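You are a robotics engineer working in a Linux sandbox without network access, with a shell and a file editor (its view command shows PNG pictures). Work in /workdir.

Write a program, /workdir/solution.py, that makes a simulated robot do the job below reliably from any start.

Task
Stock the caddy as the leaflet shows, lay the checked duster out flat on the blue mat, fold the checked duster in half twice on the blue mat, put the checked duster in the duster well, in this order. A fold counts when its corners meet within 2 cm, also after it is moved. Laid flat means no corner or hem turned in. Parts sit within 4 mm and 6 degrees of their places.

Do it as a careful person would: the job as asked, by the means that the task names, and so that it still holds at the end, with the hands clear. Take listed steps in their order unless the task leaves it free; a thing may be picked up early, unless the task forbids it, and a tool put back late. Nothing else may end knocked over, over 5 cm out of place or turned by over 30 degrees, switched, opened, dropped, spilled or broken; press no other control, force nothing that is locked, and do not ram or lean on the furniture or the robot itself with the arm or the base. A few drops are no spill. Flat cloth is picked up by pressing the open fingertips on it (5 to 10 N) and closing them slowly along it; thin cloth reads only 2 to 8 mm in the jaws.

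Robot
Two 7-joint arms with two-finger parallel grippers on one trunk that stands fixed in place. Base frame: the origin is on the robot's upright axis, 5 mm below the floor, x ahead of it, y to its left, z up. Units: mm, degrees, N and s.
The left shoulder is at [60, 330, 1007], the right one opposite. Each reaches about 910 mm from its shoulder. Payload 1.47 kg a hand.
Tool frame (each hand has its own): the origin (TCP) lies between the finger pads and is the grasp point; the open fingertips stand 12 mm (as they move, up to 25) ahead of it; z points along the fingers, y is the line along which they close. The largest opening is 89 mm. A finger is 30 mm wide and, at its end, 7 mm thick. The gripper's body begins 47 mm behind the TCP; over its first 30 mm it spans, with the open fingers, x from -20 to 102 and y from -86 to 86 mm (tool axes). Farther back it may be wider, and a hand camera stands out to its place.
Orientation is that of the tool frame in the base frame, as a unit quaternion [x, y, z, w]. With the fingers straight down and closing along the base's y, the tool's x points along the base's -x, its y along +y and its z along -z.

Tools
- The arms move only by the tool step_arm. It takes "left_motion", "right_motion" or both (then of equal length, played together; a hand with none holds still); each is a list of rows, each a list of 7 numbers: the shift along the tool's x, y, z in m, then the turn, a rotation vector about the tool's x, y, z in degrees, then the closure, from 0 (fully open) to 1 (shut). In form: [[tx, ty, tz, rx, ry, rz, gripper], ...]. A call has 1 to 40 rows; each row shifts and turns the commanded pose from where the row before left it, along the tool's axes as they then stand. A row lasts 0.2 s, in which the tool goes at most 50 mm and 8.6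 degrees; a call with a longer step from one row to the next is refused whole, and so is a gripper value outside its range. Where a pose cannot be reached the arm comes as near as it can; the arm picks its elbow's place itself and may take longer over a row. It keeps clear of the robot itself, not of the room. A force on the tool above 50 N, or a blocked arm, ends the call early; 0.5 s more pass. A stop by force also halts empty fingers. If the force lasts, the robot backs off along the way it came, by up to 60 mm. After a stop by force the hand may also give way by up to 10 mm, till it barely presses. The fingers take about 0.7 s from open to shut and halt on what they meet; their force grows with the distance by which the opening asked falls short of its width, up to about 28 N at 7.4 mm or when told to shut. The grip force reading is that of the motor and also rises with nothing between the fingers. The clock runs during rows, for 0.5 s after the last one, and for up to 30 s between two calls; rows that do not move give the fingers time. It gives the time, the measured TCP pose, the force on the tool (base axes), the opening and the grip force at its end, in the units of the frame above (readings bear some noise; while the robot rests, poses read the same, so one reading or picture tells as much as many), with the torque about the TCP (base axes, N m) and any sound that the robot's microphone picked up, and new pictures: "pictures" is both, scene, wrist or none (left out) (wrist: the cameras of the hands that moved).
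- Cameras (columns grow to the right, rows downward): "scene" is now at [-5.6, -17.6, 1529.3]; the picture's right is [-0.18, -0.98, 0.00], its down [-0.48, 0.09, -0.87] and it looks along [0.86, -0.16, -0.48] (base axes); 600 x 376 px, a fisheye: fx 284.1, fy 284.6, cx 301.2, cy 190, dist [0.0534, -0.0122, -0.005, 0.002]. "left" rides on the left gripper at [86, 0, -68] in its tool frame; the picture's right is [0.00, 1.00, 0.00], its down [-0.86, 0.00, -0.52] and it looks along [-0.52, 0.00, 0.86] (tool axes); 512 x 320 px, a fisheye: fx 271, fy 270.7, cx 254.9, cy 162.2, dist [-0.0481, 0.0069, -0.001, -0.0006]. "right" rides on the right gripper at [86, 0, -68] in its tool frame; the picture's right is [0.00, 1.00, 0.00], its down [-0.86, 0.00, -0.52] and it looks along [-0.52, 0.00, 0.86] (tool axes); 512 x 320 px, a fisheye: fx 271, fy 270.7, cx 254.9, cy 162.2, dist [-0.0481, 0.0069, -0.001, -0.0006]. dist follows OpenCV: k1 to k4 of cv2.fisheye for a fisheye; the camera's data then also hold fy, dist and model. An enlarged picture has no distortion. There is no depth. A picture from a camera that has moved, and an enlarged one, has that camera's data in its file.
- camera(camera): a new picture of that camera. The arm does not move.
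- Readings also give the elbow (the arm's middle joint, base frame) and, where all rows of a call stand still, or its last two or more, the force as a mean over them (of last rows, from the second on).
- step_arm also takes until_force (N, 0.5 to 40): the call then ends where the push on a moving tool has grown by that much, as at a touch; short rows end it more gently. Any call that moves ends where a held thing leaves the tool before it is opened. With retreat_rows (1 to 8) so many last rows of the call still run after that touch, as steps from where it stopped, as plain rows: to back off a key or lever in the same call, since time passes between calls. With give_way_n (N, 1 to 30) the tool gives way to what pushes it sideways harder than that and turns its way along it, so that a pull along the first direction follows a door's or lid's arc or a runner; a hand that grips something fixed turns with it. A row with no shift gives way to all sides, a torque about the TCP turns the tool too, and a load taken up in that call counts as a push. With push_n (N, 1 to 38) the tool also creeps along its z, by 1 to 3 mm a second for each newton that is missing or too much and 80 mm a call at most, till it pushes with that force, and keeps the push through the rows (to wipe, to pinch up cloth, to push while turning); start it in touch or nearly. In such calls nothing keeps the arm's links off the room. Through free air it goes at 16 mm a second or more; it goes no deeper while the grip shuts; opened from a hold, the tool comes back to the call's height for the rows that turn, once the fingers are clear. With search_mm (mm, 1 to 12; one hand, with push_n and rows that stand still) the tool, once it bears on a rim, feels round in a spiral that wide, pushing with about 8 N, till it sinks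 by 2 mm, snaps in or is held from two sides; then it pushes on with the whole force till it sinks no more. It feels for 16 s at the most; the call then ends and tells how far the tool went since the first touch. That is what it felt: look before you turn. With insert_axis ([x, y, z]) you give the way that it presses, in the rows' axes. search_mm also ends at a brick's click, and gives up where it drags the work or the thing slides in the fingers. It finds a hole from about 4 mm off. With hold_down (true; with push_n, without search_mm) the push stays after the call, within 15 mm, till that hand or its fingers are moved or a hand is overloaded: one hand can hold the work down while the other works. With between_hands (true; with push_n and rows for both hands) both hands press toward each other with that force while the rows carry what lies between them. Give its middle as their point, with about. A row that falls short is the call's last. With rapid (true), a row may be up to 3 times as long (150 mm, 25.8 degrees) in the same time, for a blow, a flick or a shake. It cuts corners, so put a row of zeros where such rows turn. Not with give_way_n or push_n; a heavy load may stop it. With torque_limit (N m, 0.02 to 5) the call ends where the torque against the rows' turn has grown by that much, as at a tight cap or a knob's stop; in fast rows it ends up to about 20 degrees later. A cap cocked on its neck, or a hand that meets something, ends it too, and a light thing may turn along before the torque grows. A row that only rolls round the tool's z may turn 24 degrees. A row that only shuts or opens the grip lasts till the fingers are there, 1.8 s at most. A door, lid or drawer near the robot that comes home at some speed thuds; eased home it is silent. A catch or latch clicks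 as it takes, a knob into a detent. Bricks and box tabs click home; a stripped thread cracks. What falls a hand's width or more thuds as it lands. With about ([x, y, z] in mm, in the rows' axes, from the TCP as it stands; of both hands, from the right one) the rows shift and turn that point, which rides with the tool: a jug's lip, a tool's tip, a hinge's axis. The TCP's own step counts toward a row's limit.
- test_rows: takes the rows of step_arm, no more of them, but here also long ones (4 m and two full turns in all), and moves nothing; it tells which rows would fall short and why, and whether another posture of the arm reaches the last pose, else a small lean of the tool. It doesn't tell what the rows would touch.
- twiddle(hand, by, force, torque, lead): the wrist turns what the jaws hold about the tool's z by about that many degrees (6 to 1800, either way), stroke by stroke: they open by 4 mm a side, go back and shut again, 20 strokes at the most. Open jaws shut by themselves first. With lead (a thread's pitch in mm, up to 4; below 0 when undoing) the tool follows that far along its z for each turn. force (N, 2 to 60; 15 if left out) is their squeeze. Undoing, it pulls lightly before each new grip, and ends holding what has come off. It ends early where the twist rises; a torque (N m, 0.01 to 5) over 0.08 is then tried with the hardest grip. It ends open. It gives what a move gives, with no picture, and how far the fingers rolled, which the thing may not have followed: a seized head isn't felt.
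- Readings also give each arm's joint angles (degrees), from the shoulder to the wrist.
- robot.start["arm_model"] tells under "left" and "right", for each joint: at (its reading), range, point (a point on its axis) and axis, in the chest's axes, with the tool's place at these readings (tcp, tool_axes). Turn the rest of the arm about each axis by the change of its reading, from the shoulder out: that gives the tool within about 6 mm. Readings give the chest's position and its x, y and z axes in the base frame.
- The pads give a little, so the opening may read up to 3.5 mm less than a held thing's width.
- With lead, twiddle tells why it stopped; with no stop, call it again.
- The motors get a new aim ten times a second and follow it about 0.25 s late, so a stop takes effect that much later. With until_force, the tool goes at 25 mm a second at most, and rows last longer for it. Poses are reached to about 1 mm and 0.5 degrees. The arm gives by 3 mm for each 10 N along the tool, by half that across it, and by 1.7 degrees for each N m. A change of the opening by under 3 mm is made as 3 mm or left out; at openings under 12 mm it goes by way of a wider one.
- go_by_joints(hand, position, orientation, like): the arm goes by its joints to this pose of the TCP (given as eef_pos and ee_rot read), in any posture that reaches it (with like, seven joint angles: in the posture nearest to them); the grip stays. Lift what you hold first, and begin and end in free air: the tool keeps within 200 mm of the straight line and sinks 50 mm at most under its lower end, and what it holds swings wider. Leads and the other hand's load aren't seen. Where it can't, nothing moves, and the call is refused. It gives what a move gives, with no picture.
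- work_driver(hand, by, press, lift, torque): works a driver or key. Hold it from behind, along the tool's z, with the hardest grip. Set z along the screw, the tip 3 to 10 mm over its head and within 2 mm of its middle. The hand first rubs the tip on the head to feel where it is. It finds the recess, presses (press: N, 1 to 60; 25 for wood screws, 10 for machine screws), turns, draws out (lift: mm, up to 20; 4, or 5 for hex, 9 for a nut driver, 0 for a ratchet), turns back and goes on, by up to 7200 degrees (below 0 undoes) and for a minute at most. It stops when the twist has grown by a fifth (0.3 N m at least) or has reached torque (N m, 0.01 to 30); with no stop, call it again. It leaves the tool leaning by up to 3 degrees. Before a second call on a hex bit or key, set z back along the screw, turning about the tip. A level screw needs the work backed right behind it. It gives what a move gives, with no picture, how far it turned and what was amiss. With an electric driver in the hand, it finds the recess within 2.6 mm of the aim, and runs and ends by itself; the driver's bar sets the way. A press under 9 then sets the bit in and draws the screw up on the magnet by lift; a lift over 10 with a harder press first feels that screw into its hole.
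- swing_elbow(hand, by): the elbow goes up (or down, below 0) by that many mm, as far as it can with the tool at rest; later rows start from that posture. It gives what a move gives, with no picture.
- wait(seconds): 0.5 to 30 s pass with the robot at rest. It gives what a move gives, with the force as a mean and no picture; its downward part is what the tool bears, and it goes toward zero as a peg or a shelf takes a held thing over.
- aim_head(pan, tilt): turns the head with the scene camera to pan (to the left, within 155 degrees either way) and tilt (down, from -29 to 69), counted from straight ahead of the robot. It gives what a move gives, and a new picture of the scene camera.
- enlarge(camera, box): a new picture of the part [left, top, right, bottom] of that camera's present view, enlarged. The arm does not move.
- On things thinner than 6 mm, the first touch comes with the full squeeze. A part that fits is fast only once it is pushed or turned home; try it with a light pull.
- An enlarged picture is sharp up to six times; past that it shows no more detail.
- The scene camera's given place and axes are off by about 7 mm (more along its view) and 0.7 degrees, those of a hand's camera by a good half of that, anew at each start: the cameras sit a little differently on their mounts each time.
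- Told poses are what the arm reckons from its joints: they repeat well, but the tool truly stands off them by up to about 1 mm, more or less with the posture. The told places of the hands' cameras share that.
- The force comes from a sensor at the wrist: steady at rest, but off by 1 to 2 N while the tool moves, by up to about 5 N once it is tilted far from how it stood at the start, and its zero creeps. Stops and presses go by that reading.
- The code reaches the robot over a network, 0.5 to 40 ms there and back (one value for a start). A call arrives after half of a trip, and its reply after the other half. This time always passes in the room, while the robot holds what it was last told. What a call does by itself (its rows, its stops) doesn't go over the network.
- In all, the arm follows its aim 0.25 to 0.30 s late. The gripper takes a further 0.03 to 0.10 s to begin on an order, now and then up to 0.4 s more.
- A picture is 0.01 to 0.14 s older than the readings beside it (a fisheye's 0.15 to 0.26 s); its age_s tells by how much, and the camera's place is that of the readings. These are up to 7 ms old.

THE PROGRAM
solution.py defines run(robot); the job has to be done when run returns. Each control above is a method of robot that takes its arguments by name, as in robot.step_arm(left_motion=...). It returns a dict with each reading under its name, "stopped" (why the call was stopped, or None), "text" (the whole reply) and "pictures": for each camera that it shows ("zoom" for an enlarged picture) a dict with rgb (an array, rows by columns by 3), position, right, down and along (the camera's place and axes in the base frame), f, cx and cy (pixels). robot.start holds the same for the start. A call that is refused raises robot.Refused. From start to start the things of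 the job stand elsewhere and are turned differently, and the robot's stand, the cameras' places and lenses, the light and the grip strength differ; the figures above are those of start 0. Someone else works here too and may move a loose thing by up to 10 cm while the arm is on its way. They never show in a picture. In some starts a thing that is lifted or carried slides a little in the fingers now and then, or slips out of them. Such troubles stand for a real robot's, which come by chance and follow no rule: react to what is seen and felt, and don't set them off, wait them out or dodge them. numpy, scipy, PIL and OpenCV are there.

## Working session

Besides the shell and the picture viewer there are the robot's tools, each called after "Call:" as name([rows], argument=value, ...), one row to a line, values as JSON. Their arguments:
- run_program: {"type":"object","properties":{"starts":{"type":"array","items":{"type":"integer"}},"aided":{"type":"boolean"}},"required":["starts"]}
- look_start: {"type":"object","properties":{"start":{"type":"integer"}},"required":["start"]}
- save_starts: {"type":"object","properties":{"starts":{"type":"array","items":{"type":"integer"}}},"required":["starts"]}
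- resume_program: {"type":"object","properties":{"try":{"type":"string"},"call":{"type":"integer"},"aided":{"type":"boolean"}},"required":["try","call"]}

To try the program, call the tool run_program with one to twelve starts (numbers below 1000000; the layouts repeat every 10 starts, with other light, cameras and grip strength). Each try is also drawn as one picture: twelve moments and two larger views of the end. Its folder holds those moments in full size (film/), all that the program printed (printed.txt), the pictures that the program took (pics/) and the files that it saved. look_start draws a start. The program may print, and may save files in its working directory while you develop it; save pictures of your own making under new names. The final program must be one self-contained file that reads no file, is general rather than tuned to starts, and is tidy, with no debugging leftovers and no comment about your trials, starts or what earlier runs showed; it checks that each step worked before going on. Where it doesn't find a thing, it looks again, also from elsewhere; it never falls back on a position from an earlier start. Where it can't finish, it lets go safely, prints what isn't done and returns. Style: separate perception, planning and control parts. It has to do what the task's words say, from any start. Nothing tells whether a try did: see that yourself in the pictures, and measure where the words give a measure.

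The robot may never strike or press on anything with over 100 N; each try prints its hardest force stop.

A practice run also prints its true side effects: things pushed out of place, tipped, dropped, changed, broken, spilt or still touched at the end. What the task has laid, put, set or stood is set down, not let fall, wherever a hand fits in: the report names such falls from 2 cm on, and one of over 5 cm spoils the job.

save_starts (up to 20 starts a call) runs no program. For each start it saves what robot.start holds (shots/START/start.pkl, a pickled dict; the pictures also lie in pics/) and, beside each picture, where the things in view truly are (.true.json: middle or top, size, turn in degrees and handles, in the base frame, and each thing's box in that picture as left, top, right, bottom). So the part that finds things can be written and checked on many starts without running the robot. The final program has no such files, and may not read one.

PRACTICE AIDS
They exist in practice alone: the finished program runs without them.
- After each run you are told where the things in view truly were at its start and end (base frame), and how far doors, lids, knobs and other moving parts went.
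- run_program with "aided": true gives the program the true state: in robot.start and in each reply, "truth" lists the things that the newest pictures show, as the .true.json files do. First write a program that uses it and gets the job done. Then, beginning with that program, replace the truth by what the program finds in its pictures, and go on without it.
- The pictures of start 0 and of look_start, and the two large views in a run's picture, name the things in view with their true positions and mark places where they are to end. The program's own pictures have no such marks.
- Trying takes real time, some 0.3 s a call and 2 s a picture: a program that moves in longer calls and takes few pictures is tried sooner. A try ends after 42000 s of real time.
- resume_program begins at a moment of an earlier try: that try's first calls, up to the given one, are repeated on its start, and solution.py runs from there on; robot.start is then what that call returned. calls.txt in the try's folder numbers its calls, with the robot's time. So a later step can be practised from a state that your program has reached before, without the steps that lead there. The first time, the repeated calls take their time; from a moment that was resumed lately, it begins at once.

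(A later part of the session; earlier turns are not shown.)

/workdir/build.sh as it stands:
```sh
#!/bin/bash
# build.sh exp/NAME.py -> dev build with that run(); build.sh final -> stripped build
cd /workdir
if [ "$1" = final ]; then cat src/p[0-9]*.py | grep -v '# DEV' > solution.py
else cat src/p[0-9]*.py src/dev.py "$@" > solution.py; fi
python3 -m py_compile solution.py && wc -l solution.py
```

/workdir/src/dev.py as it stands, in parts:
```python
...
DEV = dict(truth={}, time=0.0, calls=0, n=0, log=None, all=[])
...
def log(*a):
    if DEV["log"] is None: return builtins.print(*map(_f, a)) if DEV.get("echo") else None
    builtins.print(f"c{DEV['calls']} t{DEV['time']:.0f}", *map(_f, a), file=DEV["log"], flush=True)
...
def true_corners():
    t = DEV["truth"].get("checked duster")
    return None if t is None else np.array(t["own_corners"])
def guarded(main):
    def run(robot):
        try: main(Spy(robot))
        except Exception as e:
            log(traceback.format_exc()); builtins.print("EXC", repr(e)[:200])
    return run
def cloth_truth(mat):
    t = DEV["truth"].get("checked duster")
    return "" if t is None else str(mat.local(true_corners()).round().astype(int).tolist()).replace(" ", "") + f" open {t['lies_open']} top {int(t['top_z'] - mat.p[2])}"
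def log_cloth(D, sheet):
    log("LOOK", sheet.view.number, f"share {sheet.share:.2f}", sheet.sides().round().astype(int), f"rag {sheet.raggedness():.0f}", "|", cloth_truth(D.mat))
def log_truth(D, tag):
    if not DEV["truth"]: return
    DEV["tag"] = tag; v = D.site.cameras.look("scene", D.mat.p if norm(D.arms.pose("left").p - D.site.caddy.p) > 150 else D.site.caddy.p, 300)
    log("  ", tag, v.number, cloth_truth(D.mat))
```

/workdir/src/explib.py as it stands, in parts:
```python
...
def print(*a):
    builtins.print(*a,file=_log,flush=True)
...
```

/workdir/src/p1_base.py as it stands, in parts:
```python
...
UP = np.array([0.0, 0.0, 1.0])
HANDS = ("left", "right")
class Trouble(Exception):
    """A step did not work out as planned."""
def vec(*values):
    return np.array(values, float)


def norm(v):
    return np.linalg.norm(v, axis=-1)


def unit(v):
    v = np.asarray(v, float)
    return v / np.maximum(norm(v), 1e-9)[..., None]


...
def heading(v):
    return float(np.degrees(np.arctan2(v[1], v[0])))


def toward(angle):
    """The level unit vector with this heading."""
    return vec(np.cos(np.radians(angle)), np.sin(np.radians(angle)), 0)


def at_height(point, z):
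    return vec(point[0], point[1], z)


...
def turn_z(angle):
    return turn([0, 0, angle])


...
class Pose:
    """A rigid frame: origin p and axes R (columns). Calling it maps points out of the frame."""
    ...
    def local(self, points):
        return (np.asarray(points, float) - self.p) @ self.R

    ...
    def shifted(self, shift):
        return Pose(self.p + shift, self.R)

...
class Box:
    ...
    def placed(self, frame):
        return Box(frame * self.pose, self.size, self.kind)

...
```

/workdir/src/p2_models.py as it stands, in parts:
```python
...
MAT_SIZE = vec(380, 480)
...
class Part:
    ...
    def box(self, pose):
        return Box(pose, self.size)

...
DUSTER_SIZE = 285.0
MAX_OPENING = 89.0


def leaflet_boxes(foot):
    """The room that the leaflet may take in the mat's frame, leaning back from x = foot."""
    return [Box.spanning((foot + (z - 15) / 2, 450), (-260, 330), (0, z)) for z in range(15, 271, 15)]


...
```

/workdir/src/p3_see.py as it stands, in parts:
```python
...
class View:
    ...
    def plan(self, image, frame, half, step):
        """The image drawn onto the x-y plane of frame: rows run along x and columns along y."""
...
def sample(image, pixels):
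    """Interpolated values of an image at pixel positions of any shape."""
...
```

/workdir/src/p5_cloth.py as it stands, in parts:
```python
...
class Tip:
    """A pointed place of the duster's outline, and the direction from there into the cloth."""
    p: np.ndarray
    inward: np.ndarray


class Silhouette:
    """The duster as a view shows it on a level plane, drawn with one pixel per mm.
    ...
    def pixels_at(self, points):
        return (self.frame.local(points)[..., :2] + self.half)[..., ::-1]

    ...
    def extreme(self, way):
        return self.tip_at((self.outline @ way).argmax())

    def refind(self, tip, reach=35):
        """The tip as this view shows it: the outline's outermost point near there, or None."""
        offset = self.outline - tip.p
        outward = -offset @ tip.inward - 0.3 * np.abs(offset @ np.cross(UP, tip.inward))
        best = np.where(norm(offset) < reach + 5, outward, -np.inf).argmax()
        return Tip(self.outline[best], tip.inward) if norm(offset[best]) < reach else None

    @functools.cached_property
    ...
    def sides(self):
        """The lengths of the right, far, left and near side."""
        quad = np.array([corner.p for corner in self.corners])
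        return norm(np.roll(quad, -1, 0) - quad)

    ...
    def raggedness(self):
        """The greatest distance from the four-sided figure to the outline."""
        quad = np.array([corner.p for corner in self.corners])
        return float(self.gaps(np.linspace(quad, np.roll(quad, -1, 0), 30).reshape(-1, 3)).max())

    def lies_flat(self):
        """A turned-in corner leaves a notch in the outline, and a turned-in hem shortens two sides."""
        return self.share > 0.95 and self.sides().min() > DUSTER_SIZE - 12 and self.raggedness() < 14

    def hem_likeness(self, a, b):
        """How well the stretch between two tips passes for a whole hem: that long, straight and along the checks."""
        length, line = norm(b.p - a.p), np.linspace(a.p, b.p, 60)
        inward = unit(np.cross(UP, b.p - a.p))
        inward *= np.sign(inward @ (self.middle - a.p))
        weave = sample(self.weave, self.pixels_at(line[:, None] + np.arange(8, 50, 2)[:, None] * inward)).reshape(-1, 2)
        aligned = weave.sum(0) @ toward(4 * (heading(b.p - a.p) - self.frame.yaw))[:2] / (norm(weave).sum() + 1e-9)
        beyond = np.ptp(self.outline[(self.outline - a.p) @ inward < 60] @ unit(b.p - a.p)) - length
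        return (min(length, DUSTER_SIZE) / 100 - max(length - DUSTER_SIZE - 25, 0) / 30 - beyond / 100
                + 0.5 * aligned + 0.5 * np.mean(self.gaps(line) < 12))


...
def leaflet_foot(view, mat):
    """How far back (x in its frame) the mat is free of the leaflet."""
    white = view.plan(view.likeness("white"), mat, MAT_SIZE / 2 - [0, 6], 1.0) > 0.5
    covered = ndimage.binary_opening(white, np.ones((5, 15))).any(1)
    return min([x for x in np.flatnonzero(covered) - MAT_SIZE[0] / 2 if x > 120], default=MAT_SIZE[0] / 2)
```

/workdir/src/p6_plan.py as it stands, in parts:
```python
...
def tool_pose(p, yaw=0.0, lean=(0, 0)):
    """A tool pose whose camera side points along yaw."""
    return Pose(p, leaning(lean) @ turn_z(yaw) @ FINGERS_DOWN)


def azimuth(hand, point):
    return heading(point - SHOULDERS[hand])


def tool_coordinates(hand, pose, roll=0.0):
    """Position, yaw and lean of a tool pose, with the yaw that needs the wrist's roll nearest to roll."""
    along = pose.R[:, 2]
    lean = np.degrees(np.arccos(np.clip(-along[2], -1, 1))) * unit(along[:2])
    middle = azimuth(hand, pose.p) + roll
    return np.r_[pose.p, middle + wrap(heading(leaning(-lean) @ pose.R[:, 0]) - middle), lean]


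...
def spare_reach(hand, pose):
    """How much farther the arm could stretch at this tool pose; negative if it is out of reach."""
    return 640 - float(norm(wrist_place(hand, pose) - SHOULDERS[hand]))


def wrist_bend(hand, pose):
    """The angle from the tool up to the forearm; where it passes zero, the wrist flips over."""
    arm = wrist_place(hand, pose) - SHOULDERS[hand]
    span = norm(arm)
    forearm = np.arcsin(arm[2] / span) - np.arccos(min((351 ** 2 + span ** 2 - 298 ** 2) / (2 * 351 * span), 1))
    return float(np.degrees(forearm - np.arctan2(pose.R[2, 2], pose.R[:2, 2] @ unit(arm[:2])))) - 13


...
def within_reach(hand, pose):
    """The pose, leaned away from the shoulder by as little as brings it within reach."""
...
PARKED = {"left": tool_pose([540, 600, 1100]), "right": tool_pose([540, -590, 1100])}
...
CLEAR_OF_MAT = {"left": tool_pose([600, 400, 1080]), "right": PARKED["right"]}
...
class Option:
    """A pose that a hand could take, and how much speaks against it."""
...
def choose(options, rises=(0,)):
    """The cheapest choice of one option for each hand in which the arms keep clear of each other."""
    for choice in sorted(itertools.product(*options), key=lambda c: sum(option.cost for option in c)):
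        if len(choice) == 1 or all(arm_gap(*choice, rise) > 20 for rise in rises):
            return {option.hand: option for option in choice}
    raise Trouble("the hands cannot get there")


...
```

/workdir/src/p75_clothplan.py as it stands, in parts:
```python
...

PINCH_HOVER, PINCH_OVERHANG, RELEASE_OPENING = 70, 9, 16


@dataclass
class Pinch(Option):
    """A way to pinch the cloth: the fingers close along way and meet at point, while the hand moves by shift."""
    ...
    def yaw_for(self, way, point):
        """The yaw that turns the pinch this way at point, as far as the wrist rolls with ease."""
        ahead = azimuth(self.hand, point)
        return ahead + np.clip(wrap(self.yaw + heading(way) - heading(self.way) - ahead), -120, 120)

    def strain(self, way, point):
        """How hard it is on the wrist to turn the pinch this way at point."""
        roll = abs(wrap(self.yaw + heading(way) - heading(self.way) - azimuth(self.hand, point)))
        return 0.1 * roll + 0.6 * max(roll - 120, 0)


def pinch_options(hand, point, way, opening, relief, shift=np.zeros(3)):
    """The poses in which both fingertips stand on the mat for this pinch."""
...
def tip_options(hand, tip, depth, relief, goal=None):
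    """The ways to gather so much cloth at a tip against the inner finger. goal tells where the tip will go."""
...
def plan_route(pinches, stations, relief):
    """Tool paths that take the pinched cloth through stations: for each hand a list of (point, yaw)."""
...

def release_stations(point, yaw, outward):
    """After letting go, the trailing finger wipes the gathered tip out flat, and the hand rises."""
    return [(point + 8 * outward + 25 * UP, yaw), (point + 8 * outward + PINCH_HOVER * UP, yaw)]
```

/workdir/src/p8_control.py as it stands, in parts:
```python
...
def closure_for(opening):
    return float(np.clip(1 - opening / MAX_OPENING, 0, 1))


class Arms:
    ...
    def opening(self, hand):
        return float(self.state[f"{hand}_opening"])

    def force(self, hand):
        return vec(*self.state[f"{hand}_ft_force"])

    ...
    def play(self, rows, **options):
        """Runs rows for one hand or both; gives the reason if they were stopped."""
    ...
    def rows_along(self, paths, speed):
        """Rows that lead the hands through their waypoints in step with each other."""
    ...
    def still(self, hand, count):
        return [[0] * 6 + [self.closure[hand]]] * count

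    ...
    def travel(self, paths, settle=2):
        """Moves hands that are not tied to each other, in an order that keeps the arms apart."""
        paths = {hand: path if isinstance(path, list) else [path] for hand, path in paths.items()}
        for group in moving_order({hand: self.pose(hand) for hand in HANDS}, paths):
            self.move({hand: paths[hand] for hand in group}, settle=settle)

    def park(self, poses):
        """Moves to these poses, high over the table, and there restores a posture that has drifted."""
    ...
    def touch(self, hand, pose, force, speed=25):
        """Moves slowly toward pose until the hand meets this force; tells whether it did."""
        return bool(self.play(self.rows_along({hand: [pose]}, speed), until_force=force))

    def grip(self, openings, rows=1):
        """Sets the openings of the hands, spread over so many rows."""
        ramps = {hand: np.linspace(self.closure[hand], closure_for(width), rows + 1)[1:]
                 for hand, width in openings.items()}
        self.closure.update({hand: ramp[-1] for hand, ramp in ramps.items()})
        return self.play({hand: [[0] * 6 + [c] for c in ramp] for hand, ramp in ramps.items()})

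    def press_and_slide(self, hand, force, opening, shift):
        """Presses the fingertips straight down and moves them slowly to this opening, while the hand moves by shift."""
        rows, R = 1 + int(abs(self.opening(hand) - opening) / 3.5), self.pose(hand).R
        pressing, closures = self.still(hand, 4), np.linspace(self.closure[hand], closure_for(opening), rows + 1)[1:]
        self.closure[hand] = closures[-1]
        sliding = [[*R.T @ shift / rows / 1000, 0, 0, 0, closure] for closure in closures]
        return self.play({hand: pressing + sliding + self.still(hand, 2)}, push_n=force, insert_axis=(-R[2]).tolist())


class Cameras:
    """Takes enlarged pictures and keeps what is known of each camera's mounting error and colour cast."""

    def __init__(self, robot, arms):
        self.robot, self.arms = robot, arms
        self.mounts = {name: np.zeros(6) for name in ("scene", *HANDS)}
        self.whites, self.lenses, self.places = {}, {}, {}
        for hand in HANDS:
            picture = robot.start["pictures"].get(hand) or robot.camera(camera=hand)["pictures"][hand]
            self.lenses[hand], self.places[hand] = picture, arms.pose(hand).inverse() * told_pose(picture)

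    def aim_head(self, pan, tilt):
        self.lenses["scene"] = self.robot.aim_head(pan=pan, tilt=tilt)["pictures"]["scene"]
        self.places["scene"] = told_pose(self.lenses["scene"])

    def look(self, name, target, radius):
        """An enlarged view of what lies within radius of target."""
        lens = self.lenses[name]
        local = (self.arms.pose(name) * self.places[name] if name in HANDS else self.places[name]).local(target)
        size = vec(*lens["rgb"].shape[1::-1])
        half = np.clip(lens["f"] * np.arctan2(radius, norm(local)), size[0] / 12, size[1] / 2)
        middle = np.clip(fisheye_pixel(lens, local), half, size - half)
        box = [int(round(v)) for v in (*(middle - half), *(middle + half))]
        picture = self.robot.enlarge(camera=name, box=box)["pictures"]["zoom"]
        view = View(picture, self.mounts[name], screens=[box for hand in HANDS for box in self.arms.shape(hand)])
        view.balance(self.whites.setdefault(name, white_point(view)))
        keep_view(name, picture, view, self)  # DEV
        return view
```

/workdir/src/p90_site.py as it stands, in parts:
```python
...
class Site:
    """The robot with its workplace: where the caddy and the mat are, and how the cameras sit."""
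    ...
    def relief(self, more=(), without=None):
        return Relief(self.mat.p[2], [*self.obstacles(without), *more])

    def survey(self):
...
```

View /workdir/tmp/a.png

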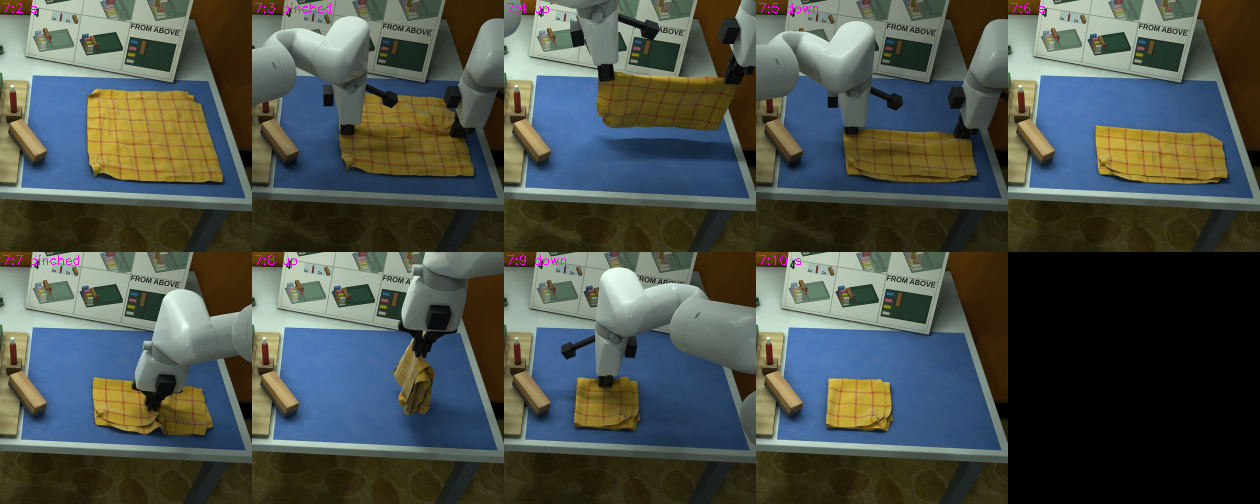

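```bash
cd /workdir
cat > src/p94_duster.py <<'E'


# ======================================================================================
# The job: the duster
# ======================================================================================

TIP_DEPTH, DEEP_DEPTH = 18, 32


class ClothHandler:
    """Looks at the duster, pinches it and lets it go."""

    def __init__(self, site):
        self.site, self.arms, self.mat = site, site.arms, site.mat
        self.ahead, self.left = site.mat.R[:, 0], site.mat.R[:, 1]
        foot = leaflet_foot(self.look().view, self.mat)
        self.relief = site.relief([box.placed(self.mat) for box in leaflet_boxes(foot)])
        # Where its far left corner is to lie (in the mat's frame): as nearly between the arms as the mat allows.
        self.far_hem = min(115, foot - 40)
        self.left_hem = float(np.clip(100 - self.mat.p[1], 100, 215))
        log("foot", foot, self.far_hem, self.left_hem)  # DEV

    def outline_in(self, view):
        return Silhouette(view, self.mat * Pose([-6, -4, 0]), MAT_SIZE / 2 + [7, 10])

    def look(self, hands=HANDS):
        """The duster on the mat, seen from the head with these hands out of the way."""
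        self.arms.park({hand: CLEAR_OF_MAT[hand] for hand in hands})
        DEV["tag"] = "s"  # DEV
        sheet = self.outline_in(self.site.cameras.look("scene", self.mat.p, 300))
        log_cloth(self, sheet)  # DEV
        return sheet

    def refind(self, hand, tip, reach=35):
        found = self.outline_in(self.site.cameras.look(hand, tip.p, 65 + reach)).refind(tip, reach)
        if found is None:
            raise Trouble("the duster has been moved")
        return found

    def peek(self, tips):
        """Finds a tip with each hand's camera from straight above, where its height does not matter."""
        self.arms.closure.update({hand: 0.0 for hand in tips})
        self.arms.travel({hand: peek_pose(hand, tip.p) for hand, tip in tips.items()}, settle=3)
        DEV["tag"] = "peek"  # DEV
        found = {hand: self.refind(hand, tip) for hand, tip in tips.items()}
        log("peek", DEV["n"], [(self.mat.local(t.p)[:2], t.bluntness) for t in found.values()])  # DEV
        return found

    def hover(self, pinches):
        for hand, pinch in pinches.items():
            self.arms.closure[hand] = closure_for(pinch.opening)
        self.arms.travel({hand: [pinch.pose.shifted(rise * UP) for rise in (160, PINCH_HOVER)]
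                          for hand, pinch in pinches.items()}, settle=3)

    def gather(self, pinches):
        """Sets the open fingertips down and closes them along the cloth, all hands at once."""
        arms = self.arms
        for hand, pinch in pinches.items():
            arms.closure[hand] = closure_for(pinch.opening)
        arms.move({hand: [pinch.pose.shifted(rise * UP - pinch.shift) for rise in (35, 9)]
                   for hand, pinch in pinches.items()}, speed=90)
        for hand in pinches:
            arms.touch(hand, arms.pose(hand).shifted(-25 * UP), 3, speed=12)
        arms.press_and_shut({hand: pinch.shift for hand, pinch in pinches.items()}, 7)
        forces = [arms.force(hand) for hand in pinches]  # DEV
        arms.lift(pinches, 14, 60)
        log("gather", DEV["n"], [(h, self.mat.local(p.point)[:2], tool_coordinates(h, p.pose)[3:].round(), p.opening, arms.opening(h)) for h, p in pinches.items()], forces)  # DEV

    def take(self, pinches, reach=35):
        """Pinches tips one after the other, each where the hand's camera finds it."""
        self.hover(pinches)
        for hand, pinch in pinches.items():
            for deeper in (0, 4, 9, 16):
                DEV["tag"] = "hover"  # DEV
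                aimed = pinch.aimed_at(self.refind(hand, pinch.tip, reach), deeper)
                self.gather({hand: aimed})
                if self.arms.opening(hand) > DOUBLED_CLOTH:
                    break
                self.arms.move({hand: aimed.pose.shifted(6 * UP)}, speed=60)
                self.arms.grip({hand: aimed.opening})
                self.arms.move({hand: pinch.pose.shifted(PINCH_HOVER * UP)}, speed=120, settle=3)
            else:
                raise Trouble("the duster could not be pinched")

    def lay_down(self, paths, speed):
        """Follows the paths, lets go at their ends and rises."""
        self.arms.move(paths, speed=speed, loaded=True)
        log_truth(self, "down")  # DEV
        self.arms.grip({hand: RELEASE_OPENING for hand in paths})
        self.arms.move({hand: path[-1].shifted(30 * UP) for hand, path in paths.items()}, speed=50, settle=0, exact=False)
        self.arms.lift(paths, 150, 200)

    def let_go(self):
        """Lowers whatever the hands still hold onto the mat, opens them and raises them."""
        arms, paths = self.arms, {}
        arms.aims.clear()
        for hand in HANDS:
            if arms.closure[hand] == 1 and arms.opening(hand) > 0.5:
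                pose = arms.pose(hand)
                place = self.mat(np.clip(self.mat.local(pose.p), [-120, -200, 0], [self.far_hem, 200, 35]))
                paths[hand] = [within_reach(hand, Pose(p, pose.R)) for p in (at_height(place, pose.p[2]), place)]
        if paths:
            arms.play(arms.rows_along(paths, 80))
        arms.grip({hand: 30 for hand in HANDS})
        arms.lift([hand for hand in HANDS if arms.pose(hand).p[2] < self.mat.p[2] + 200], 170, 120)


class Spreader(ClothHandler):
    """Turns the heap into a flat square."""

    def spread(self):
        """Lays the duster out until it lies flat and true; gives its corners."""
        for attempt in range(16):
            sheet = self.look()
            try:
                corners = self.flat_corners(sheet)
                if corners and max(c.bluntness for c in corners) < 14 and self.suits_folding(corners, 7 + attempt / 2):
                    return corners
                if sheet.share < 0.42:
                    pinches, yaws = self.draw_out(sheet.extreme(toward(180 + 60 * np.sin(2 * attempt))))
                else:
                    pinches, yaws = self.take_hem(sheet, corners)
                self.lay_out(pinches, yaws, self.stretch(pinches, yaws))
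            except Trouble:
                log("TROUBLE", traceback.format_exc().splitlines()[-1])  # DEV
                self.let_go()
        raise Trouble("the duster does not lie flat")

    def flat_corners(self, sheet):
        """The closely measured corners, if the duster lies open with straight hems."""
        if not sheet.lies_open():
            return None
        far = self.peek({"right": sheet.corners[1], "left": sheet.corners[2]})
        near = self.peek({"right": sheet.corners[0], "left": sheet.corners[3]})
        return [near["right"], far["right"], far["left"], near["left"]]

    def suits_folding(self, corners, tolerance):
        places = self.mat.local([corner.p for corner in corners])
        log("misfit", fold_misfit(places))  # DEV
        return (np.all(np.abs(places[:, :2]) < MAT_SIZE / 2) and abs(heading(places[2] - places[3])) < 15
                and fold_misfit(places) < tolerance)

    def draw_out(self, tip):
        """Lifts the heap by a tip and trails it across the mat; the left hand then takes the trailing end."""
        pinches = choose([tip_options("right", tip, DEEP_DEPTH, self.relief)])
        stations = [(pinches["right"].point + 180 * UP, pinches["right"].yaw),
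                    *((self.mat([-60, y, z]), -30) for y, z in ((190, 390), (165, 340), (20, 150), (-60, 85)))]
        path = plan_route(pinches, {"right": stations}, self.relief)["right"]
        self.take(pinches, reach=60)
        self.arms.move({"right": path[:2]}, speed=180, settle=4)
        self.arms.move({"right": path[2:]}, speed=140)
        tail = self.look(["left"]).extreme(self.left)
        left = choose([tip_options("left", tail, DEEP_DEPTH, self.relief), [Option("right", path[-1], 0)]],
                      rises=(0, PINCH_HOVER, 160))["left"]
        self.take({"left": left}, reach=60)
        return {"left": left, **pinches}, {"left": -45, "right": 45}

    def take_hem(self, sheet, corners):
        """Pinches the two tips that most likely are the ends of a hem; gives the pinches and how each is to be turned.

        Once all corners show, the blunter ones are taken, since stretching draws them out.
        """
        if corners:
            pairs = [((a.bluntness + b.bluntness) / 30, (a, b)) for a, b in zip(corners, corners[1:] + corners[:1])]
        else:
            pairs = [(sheet.hem_likeness(*pair), pair) for pair in itertools.combinations(sheet.tips(), 2)]
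        plans, depth = [], TIP_DEPTH if sheet.share > 0.8 else DEEP_DEPTH
        for merit, pair in sorted(pairs, key=lambda scored: -scored[0])[:4]:
            for tips in (dict(zip(HANDS, pair)), dict(zip(HANDS, pair[::-1]))):
                line = unit(tips["left"].p - tips["right"].p)
                face = np.sign(np.cross(line, sheet.middle - tips["right"].p)[2])
                goals = {hand: Tip(self.mat([self.far_hem, y, 0]), face * unit(-self.ahead + side * self.left))
                         for hand, y, side in (("left", self.left_hem, -1), ("right", self.left_hem - DUSTER_SIZE, 1))}
                if line @ self.left > -0.3:
                    with contextlib.suppress(Trouble):
                        pinches = choose([tip_options(hand, tips[hand], depth, self.relief, goals[hand]) for hand in HANDS],
                                         rises=(0, -PINCH_HOVER))
                        cost = sum(pinch.cost for pinch in pinches.values()) / 500 - 0.1 * line @ self.left
                        plans.append((merit - cost, pinches, goals))
                        log("   pair", [self.mat.local(t.p)[:2].round() for t in tips.values()], merit, cost)  # DEV
        if not plans:
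            raise Trouble("no hem of the duster is within reach")
        _, pinches, goals = max(plans, key=lambda plan: plan[0])
        self.take(pinches, reach=50)
        return pinches, {hand: pinches[hand].yaw_for(goal.inward, goal.p) for hand, goal in goals.items()}

    def stretch(self, pinches, yaws):
        """Lifts the cloth and draws the hands apart until it is taut; gives the width between them."""
        held = {hand: self.arms.pose(hand)(pinch.pose.local(pinch.point)) for hand, pinch in pinches.items()}
        slack = np.clip(norm(held["left"] - held["right"]), 130, 215)
        stations = {}
        for hand, y in (("left", 185), ("right", 185 - slack)):
            low, high = at_height(held[hand], self.mat.p[2] + 110), self.mat([-80, y, 310])
            yaw = tool_coordinates(hand, self.arms.pose(hand))[3]
            stations[hand] = [(low + share * (high - low), yaw + share * (yaws[hand] - yaw)) for share in (0.1, 0.5, 1)]
        paths = plan_route(pinches, stations, self.relief)
        self.arms.move(paths, speed=160, loaded=True)
        self.arms.touch("right", paths["right"][-1].shifted((slack - 420) * self.left), 2.5)
        width = norm(self.arms.pose("left")([0, 0, 25]) - self.arms.pose("right")([0, 0, 25]))
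        log("width", width, self.arms.force("right"), [self.arms.opening(h) for h in HANDS])  # DEV
        if min(map(self.arms.opening, HANDS)) < 1:
            raise Trouble("the duster slipped out of the fingers")
        return width

    def lay_out(self, pinches, yaws, width):
        """Lets the cloth hang in front of the table and draws it over the edge onto the mat."""
        inset = norm(pinches["left"].point - pinches["left"].tip.p) / np.sqrt(2)
        end = self.far_hem - inset - np.interp(width, (290, 380), (0, 25))
        left = min(max(self.left_hem - inset, width - 205), 215)
        stations = {hand: [(self.mat([x, min(left, y) + offset, z]), yaws[hand]) for x, y, z in
                           ((-250, 180, 295), (-250, 180, 200), (-150, 190, 90), (end - 40, 215, 22), (end, 215, 4))]
                    for hand, offset in (("left", 0), ("right", 4 - width))}
        self.lay_down(plan_route(pinches, stations, self.relief), 140)


class Duster(Spreader):
    """Folds the flat duster by lifting it along the line of each fold, and stows it."""

    def fold(self, pinches, ys, least_opening):
        """Pinches up a ridge, so that the halves hang side by side, and draws them over the table's edge."""
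        stations = {}
        for (hand, pinch), y in zip(pinches.items(), ys):
            line = [self.mat([x, y, z]) for x, z in ((-245, 175), (-245, 80), (-170, 45), (-65, 22), (-25, 5))]
            stations[hand] = [(pinch.point + 175 * UP, pinch.yaw), *((p, pinch.yaw_for(self.ahead, line[0])) for p in line)]
        paths = plan_route(pinches, stations, self.relief)
        self.hover(pinches)
        self.gather(pinches)
        log_truth(self, "pinched")  # DEV
        if min(map(self.arms.opening, pinches)) < least_opening:
            raise Trouble("the duster could not be pinched")
        self.lay_down(paths, 100)

    def fold_once(self, corners):
        right, left = (corners[0].p + corners[1].p) / 2, (corners[2].p + corners[3].p) / 2
        line = unit(left - right)
        pinches = choose([pinch_options(hand, point, np.cross(line, UP), 30, self.relief)
                          for hand, point in (("left", left - 2 * line), ("right", right + 2 * line))])
        self.fold(pinches, (self.left_hem - 20, self.left_hem - 16 - norm(left - right)), DOUBLED_CLOTH)

    def fold_again(self):
        sheet = self.look()
        if not 0.42 < sheet.share < 0.6:
            raise Trouble("the first fold went wrong")
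        ends = self.peek({"right": sheet.corners[0], "left": sheet.corners[3]})
        way = unit(ends["left"].p - ends["right"].p)
        middle = (ends["left"].p + ends["right"].p) / 2 + 60 * np.cross(way, UP)
        options = [pinch for hand, side in itertools.product(HANDS, (1, -1))
                   for pinch in pinch_options(hand, middle, side * way, 36, self.relief)]
        for pinch in options:
            pinch.cost += pinch.strain(self.ahead, self.mat([-245, 140, 0]))
        pinches = choose([options])
        self.arms.park({hand: CLEAR_OF_MAT[hand] for hand in HANDS if hand not in pinches})
        self.fold(pinches, [140], 2.2)

    def stow(self):
        """The left hand takes the folded duster by its last fold and draws it over the well's near wall."""
        sheet, caddy = self.look(), self.site.caddy
        if not 0.2 < sheet.share < 0.32:
            raise Trouble("the second fold went wrong")
        self.arms.closure["left"] = 0; self.arms.travel({"left": peek_pose("left", sheet.middle - 20 * self.ahead)}, settle=3); DEV["tag"] = "top"; self.site.cameras.look("left", sheet.middle, 125)  # DEV
        right, left = sheet.corners[1].p, sheet.corners[2].p
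        way = unit(np.cross(UP, left - right))
        pinches = choose([pinch_options("left", (left + right) / 2 + 30 * way, way, 44, self.relief, 22 * way)])
        pinch, yaw = pinches["left"], pinches["left"].yaw_for(-caddy.R[:, 0], caddy.p)
        stations = [(pinch.point + 200 * UP, pinch.yaw),
                    *((caddy([x, 0, z]), yaw) for x, z in ((-150, 195), (-150, 135), (-70, 90), (30, 40), (68, 6)))]
        paths = plan_route(pinches, {"left": stations}, self.relief)
        self.hover(pinches)
        self.gather(pinches)
        log_truth(self, "pinched")  # DEV
        self.lay_down(paths, 100)
E
python3 - <<'E'
s=open('src/p75_clothplan.py').read()
s=s.replace('''PINCH_HOVER, PINCH_OVERHANG, RELEASE_OPENING = 70, 9, 16
''','''PINCH_HOVER, PINCH_OVERHANG, RELEASE_OPENING = 70, 9, 16
DOUBLED_CLOTH = 1.25
''')
s=s.replace('''    def strain(''','''    def aimed_at(self, tip, deeper):
        """The same pinch for a tip that lies a little elsewhere, gathering so much more."""
        move = tip.p - self.tip.p + deeper * self.way
        return Pinch(self.hand, self.pose.shifted(move), self.cost, self.point + move, self.way, self.opening + deeper,
                     self.shift + deeper / 2 * self.way, tip)

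    def strain(''')
s=s[:s.index('def release_stations')]+'''def peek_pose(hand, point):
    """A tool pose that puts the hand's camera straight above point."""
    yaw = azimuth(hand, point)
    for tilt in range(20, 60, 4):
        R = tool_pose(point, yaw, tilt * toward(yaw)).R
        pose = Pose(point + 210 * UP - R @ CAMERA_PLACE, R)
        if spare_reach(hand, pose) >= 0:
            break
    return pose


def fold_misfit(corners):
    """How far apart corners that lie like this would end up after a perfect first fold."""
    line = unit(corners[2] + corners[3] - corners[0] - corners[1])
    return max(abs((corners[1] - corners[0]) @ line), abs((corners[2] - corners[3]) @ line))
'''
open('src/p75_clothplan.py','w').write(s)
s=open('src/p2_models.py').read()
s=s.replace("MAX_OPENING = 89.0\n","MAX_OPENING = 89.0\nCAMERA_PLACE = vec(86, 0, -68)\n")
open('src/p2_models.py','w').write(s)
s=open('src/p5_cloth.py').read()
s=s.replace('''    """A pointed place of the duster's outline, and the direction from there into the cloth."""
    p: np.ndarray
    inward: np.ndarray
''','''    """A pointed place of the duster's outline, the direction into the cloth, and how much of the point is missing."""
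    p: np.ndarray
    inward: np.ndarray
    bluntness: float = 0.0
''')
s=s.replace('''    def refind(self, tip, reach=35):''','''    def refind(self, tip, reach):''')
s=s.replace('''        return Tip(self.outline[best], tip.inward) if norm(offset[best]) < reach else None
''','''        if norm(offset[best]) >= reach:
            return None
        depths = np.arange(25, 50, 2.0)
        across = self.outline[best] + depths[:, None, None] * tip.inward + np.outer(range(-90, 91), np.cross(UP, tip.inward))
        widths = sample(self.mask.astype(np.float32), self.pixels_at(across)).sum(1)
        return Tip(self.outline[best], tip.inward, float(np.median(widths / 2 - depths)))
''')
a=s.index('    def lies_flat'); b=s.index('    def hem_likeness')
s=s[:a]+'''    def lies_open(self):
        """A hem that is turned in shortens two sides, or leaves a bay in the outline."""
        return self.share > 0.95 and self.sides().min() > DUSTER_SIZE - 12 and self.raggedness() < 12

'''+s[b:]
s=s.replace('''"""The greatest distance from the four-sided figure to the outline."""''','''"""The greatest distance from the sides of the four-sided figure to the outline."""''')
s=s.replace("np.roll(quad, -1, 0), 30).reshape","np.roll(quad, -1, 0), 30)[3:-3].reshape")
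open('src/p5_cloth.py','w').write(s)
s=open('src/p8_control.py').read()
a=s.index('    def press_and_slide'); b=s.index('class Cameras')
s=s[:a]+'''    def lift(self, hands, height, speed):
        """Raises the hands from where they are, whatever they hold."""
        if hands:
            paths = {hand: [within_reach(hand, self.pose(hand).shifted(height * UP))] for hand in hands}
            self.play(self.rows_along(paths, speed))

    def press_and_shut(self, shifts, force):
        """Presses the fingertips down and closes them slowly, while each hand moves by its shift."""
        count, rows = 1 + int(max(map(self.opening, shifts)) / 3.5), {}
        for hand, shift in shifts.items():
            step = self.pose(hand).R.T @ shift / count / 1000
            rows[hand] = self.still(hand, 4) + [[*step, 0, 0, 0, c] for c in np.linspace(self.closure[hand], 1, count + 1)[1:]]
            self.closure[hand] = 1.0
            rows[hand] += self.still(hand, 2)
        down = unit(-sum(self.pose(hand).R[2] for hand in shifts))
        return self.play(rows, push_n=force, insert_axis=down.tolist())


'''+s[b:]
open('src/p8_control.py','w').write(s)
s=open('src/p94_duster.py').read()
s=s.replace('''        self.arms.move({hand: path[-1].shifted(30 * UP) for hand, path in paths.items()}, speed=50, settle=0, exact=False)
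''','''        self.arms.lift(paths, 30, 50)
''')
open('src/p94_duster.py','w').write(s)
E
cat > tmp/t.py <<'E'
import sys; sys.path.insert(0,'/workdir')
from lib import *
L=[((747,172,761,1),(723,-257)),((744,169,748,-5),(672,-255)),((720,196,762,2),(699,-234)),((730,128,749,2),(711,-302)),((720,131,760,0),(684,-298)),((715,366,751,4),(714,-64))]
for (x,y,z,a),(mx,my) in L:
    S=Site.__new__(Site); S.caddy,S.mat,S.parts=Pose([x,y,z],turn_z(a)),Pose([mx,my,z-16],turn_z(a)),{}
    R=S.relief([b.placed(S.mat) for b in leaflet_boxes(160)]); M=S.mat; ah,le=M.R[:,0],M.R[:,1]; lh=float(np.clip(100-my,100,215))
    def best(o): return tool_coordinates(o[0].hand,min(o,key=lambda p:p.cost).pose)[3:].round() if o else None
    print(my,'f1',best(pinch_options('left',M([-20,lh-10,0]),ah,30,R)),best(pinch_options('right',M([-20,lh-290,0]),ah,30,R)),'stow',best(pinch_options('left',M([-45,140,0]),-ah,44,R,-22*ah)),
      'peek',[int(spare_reach(h,peek_pose(h,M([120,yy,0])))) for h,yy in (('left',lh),('right',lh-285))],[int(wrist_bend(h,peek_pose(h,M([-175,yy,0])))) for h,yy in (('left',lh),('right',lh-285))])
E
python3 tmp/t.py
```

```text
-257 f1 [-89.   0. -16.] [-89.   0.   0.] stow [-89.   1. -32.] peek [3, 66] [19, 14]
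-255 f1 [-95.  -0.  -4.] [85.  0.  0.] stow [-95.  -2. -20.] peek [10, 125] [15, 11]
-234 f1 [-88.   0.   0.] [-88.   0.   0.] stow [-88.   1. -16.] peek [23, 88] [17, 14]
-302 f1 [-88.   1. -20.] [-88.   0.   0.] stow [-88.   1. -36.] peek [4, 77] [19, 11]
-298 f1 [-90.   0. -12.] [-90.   0.   0.] stow [-90.   0. -28.] peek [8, 105] [19, 14]
-64 f1 [-86.   0.   0.] [94.  0.  0.] stow [-86.   0.   0.] peek [57, 54] [13, 12]
```

```bash
cd /workdir && cat >> src/dev.py <<'E'
def spread_of(tag):
    K = true_corners(); d = norm(K[:, None] - K); M = DEV["site"].mat; L = M.local(K)
    if tag == "F1":
        o = np.argsort(L[:, 1]); log("RESULT F1", (L[o[0]] - L[o[1]]).round(), (L[o[2]] - L[o[3]]).round(), round(d[o[0], o[1]]), round(d[o[2], o[3]]))
    else: log("RESULT", tag, round(d.max()), str((L - at_height(L.mean(0), L[:, 2].min())).round().astype(int).tolist()).replace(" ", ""))
E
cat > exp/s2.py <<'E'
def main(robot):
    site = DEV["site"] = Site(robot); site.survey(); D = Duster(site)
    for cycle in range(2):
        try:
            c = D.spread(); log("FLAT", cloth_truth(D.mat)); D.fold_once(c); D.look(); spread_of("F1"); D.fold_again(); S = D.look(); spread_of("F2")
            D.arms.closure["left"] = 0; D.arms.travel({"left": peek_pose("left", S.middle - 20 * D.ahead)}, settle=3); DEV["tag"] = "top"; site.cameras.look("left", S.middle, 125)
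        except Trouble as e: log("TROUBLE", e); D.let_go()
    D.stow(); D.arms.park(PARKED); DEV["tag"] = "top"; site.cameras.look("scene", site.caddy.p, 150); spread_of("WELL")
run = guarded(main)
E
sed -i 's/((-150, 195), (-150, 135)/((-135, 195), (-135, 135)/' src/p94_duster.py; ./build.sh exp/s2.py
```

```text
1747 solution.py
```

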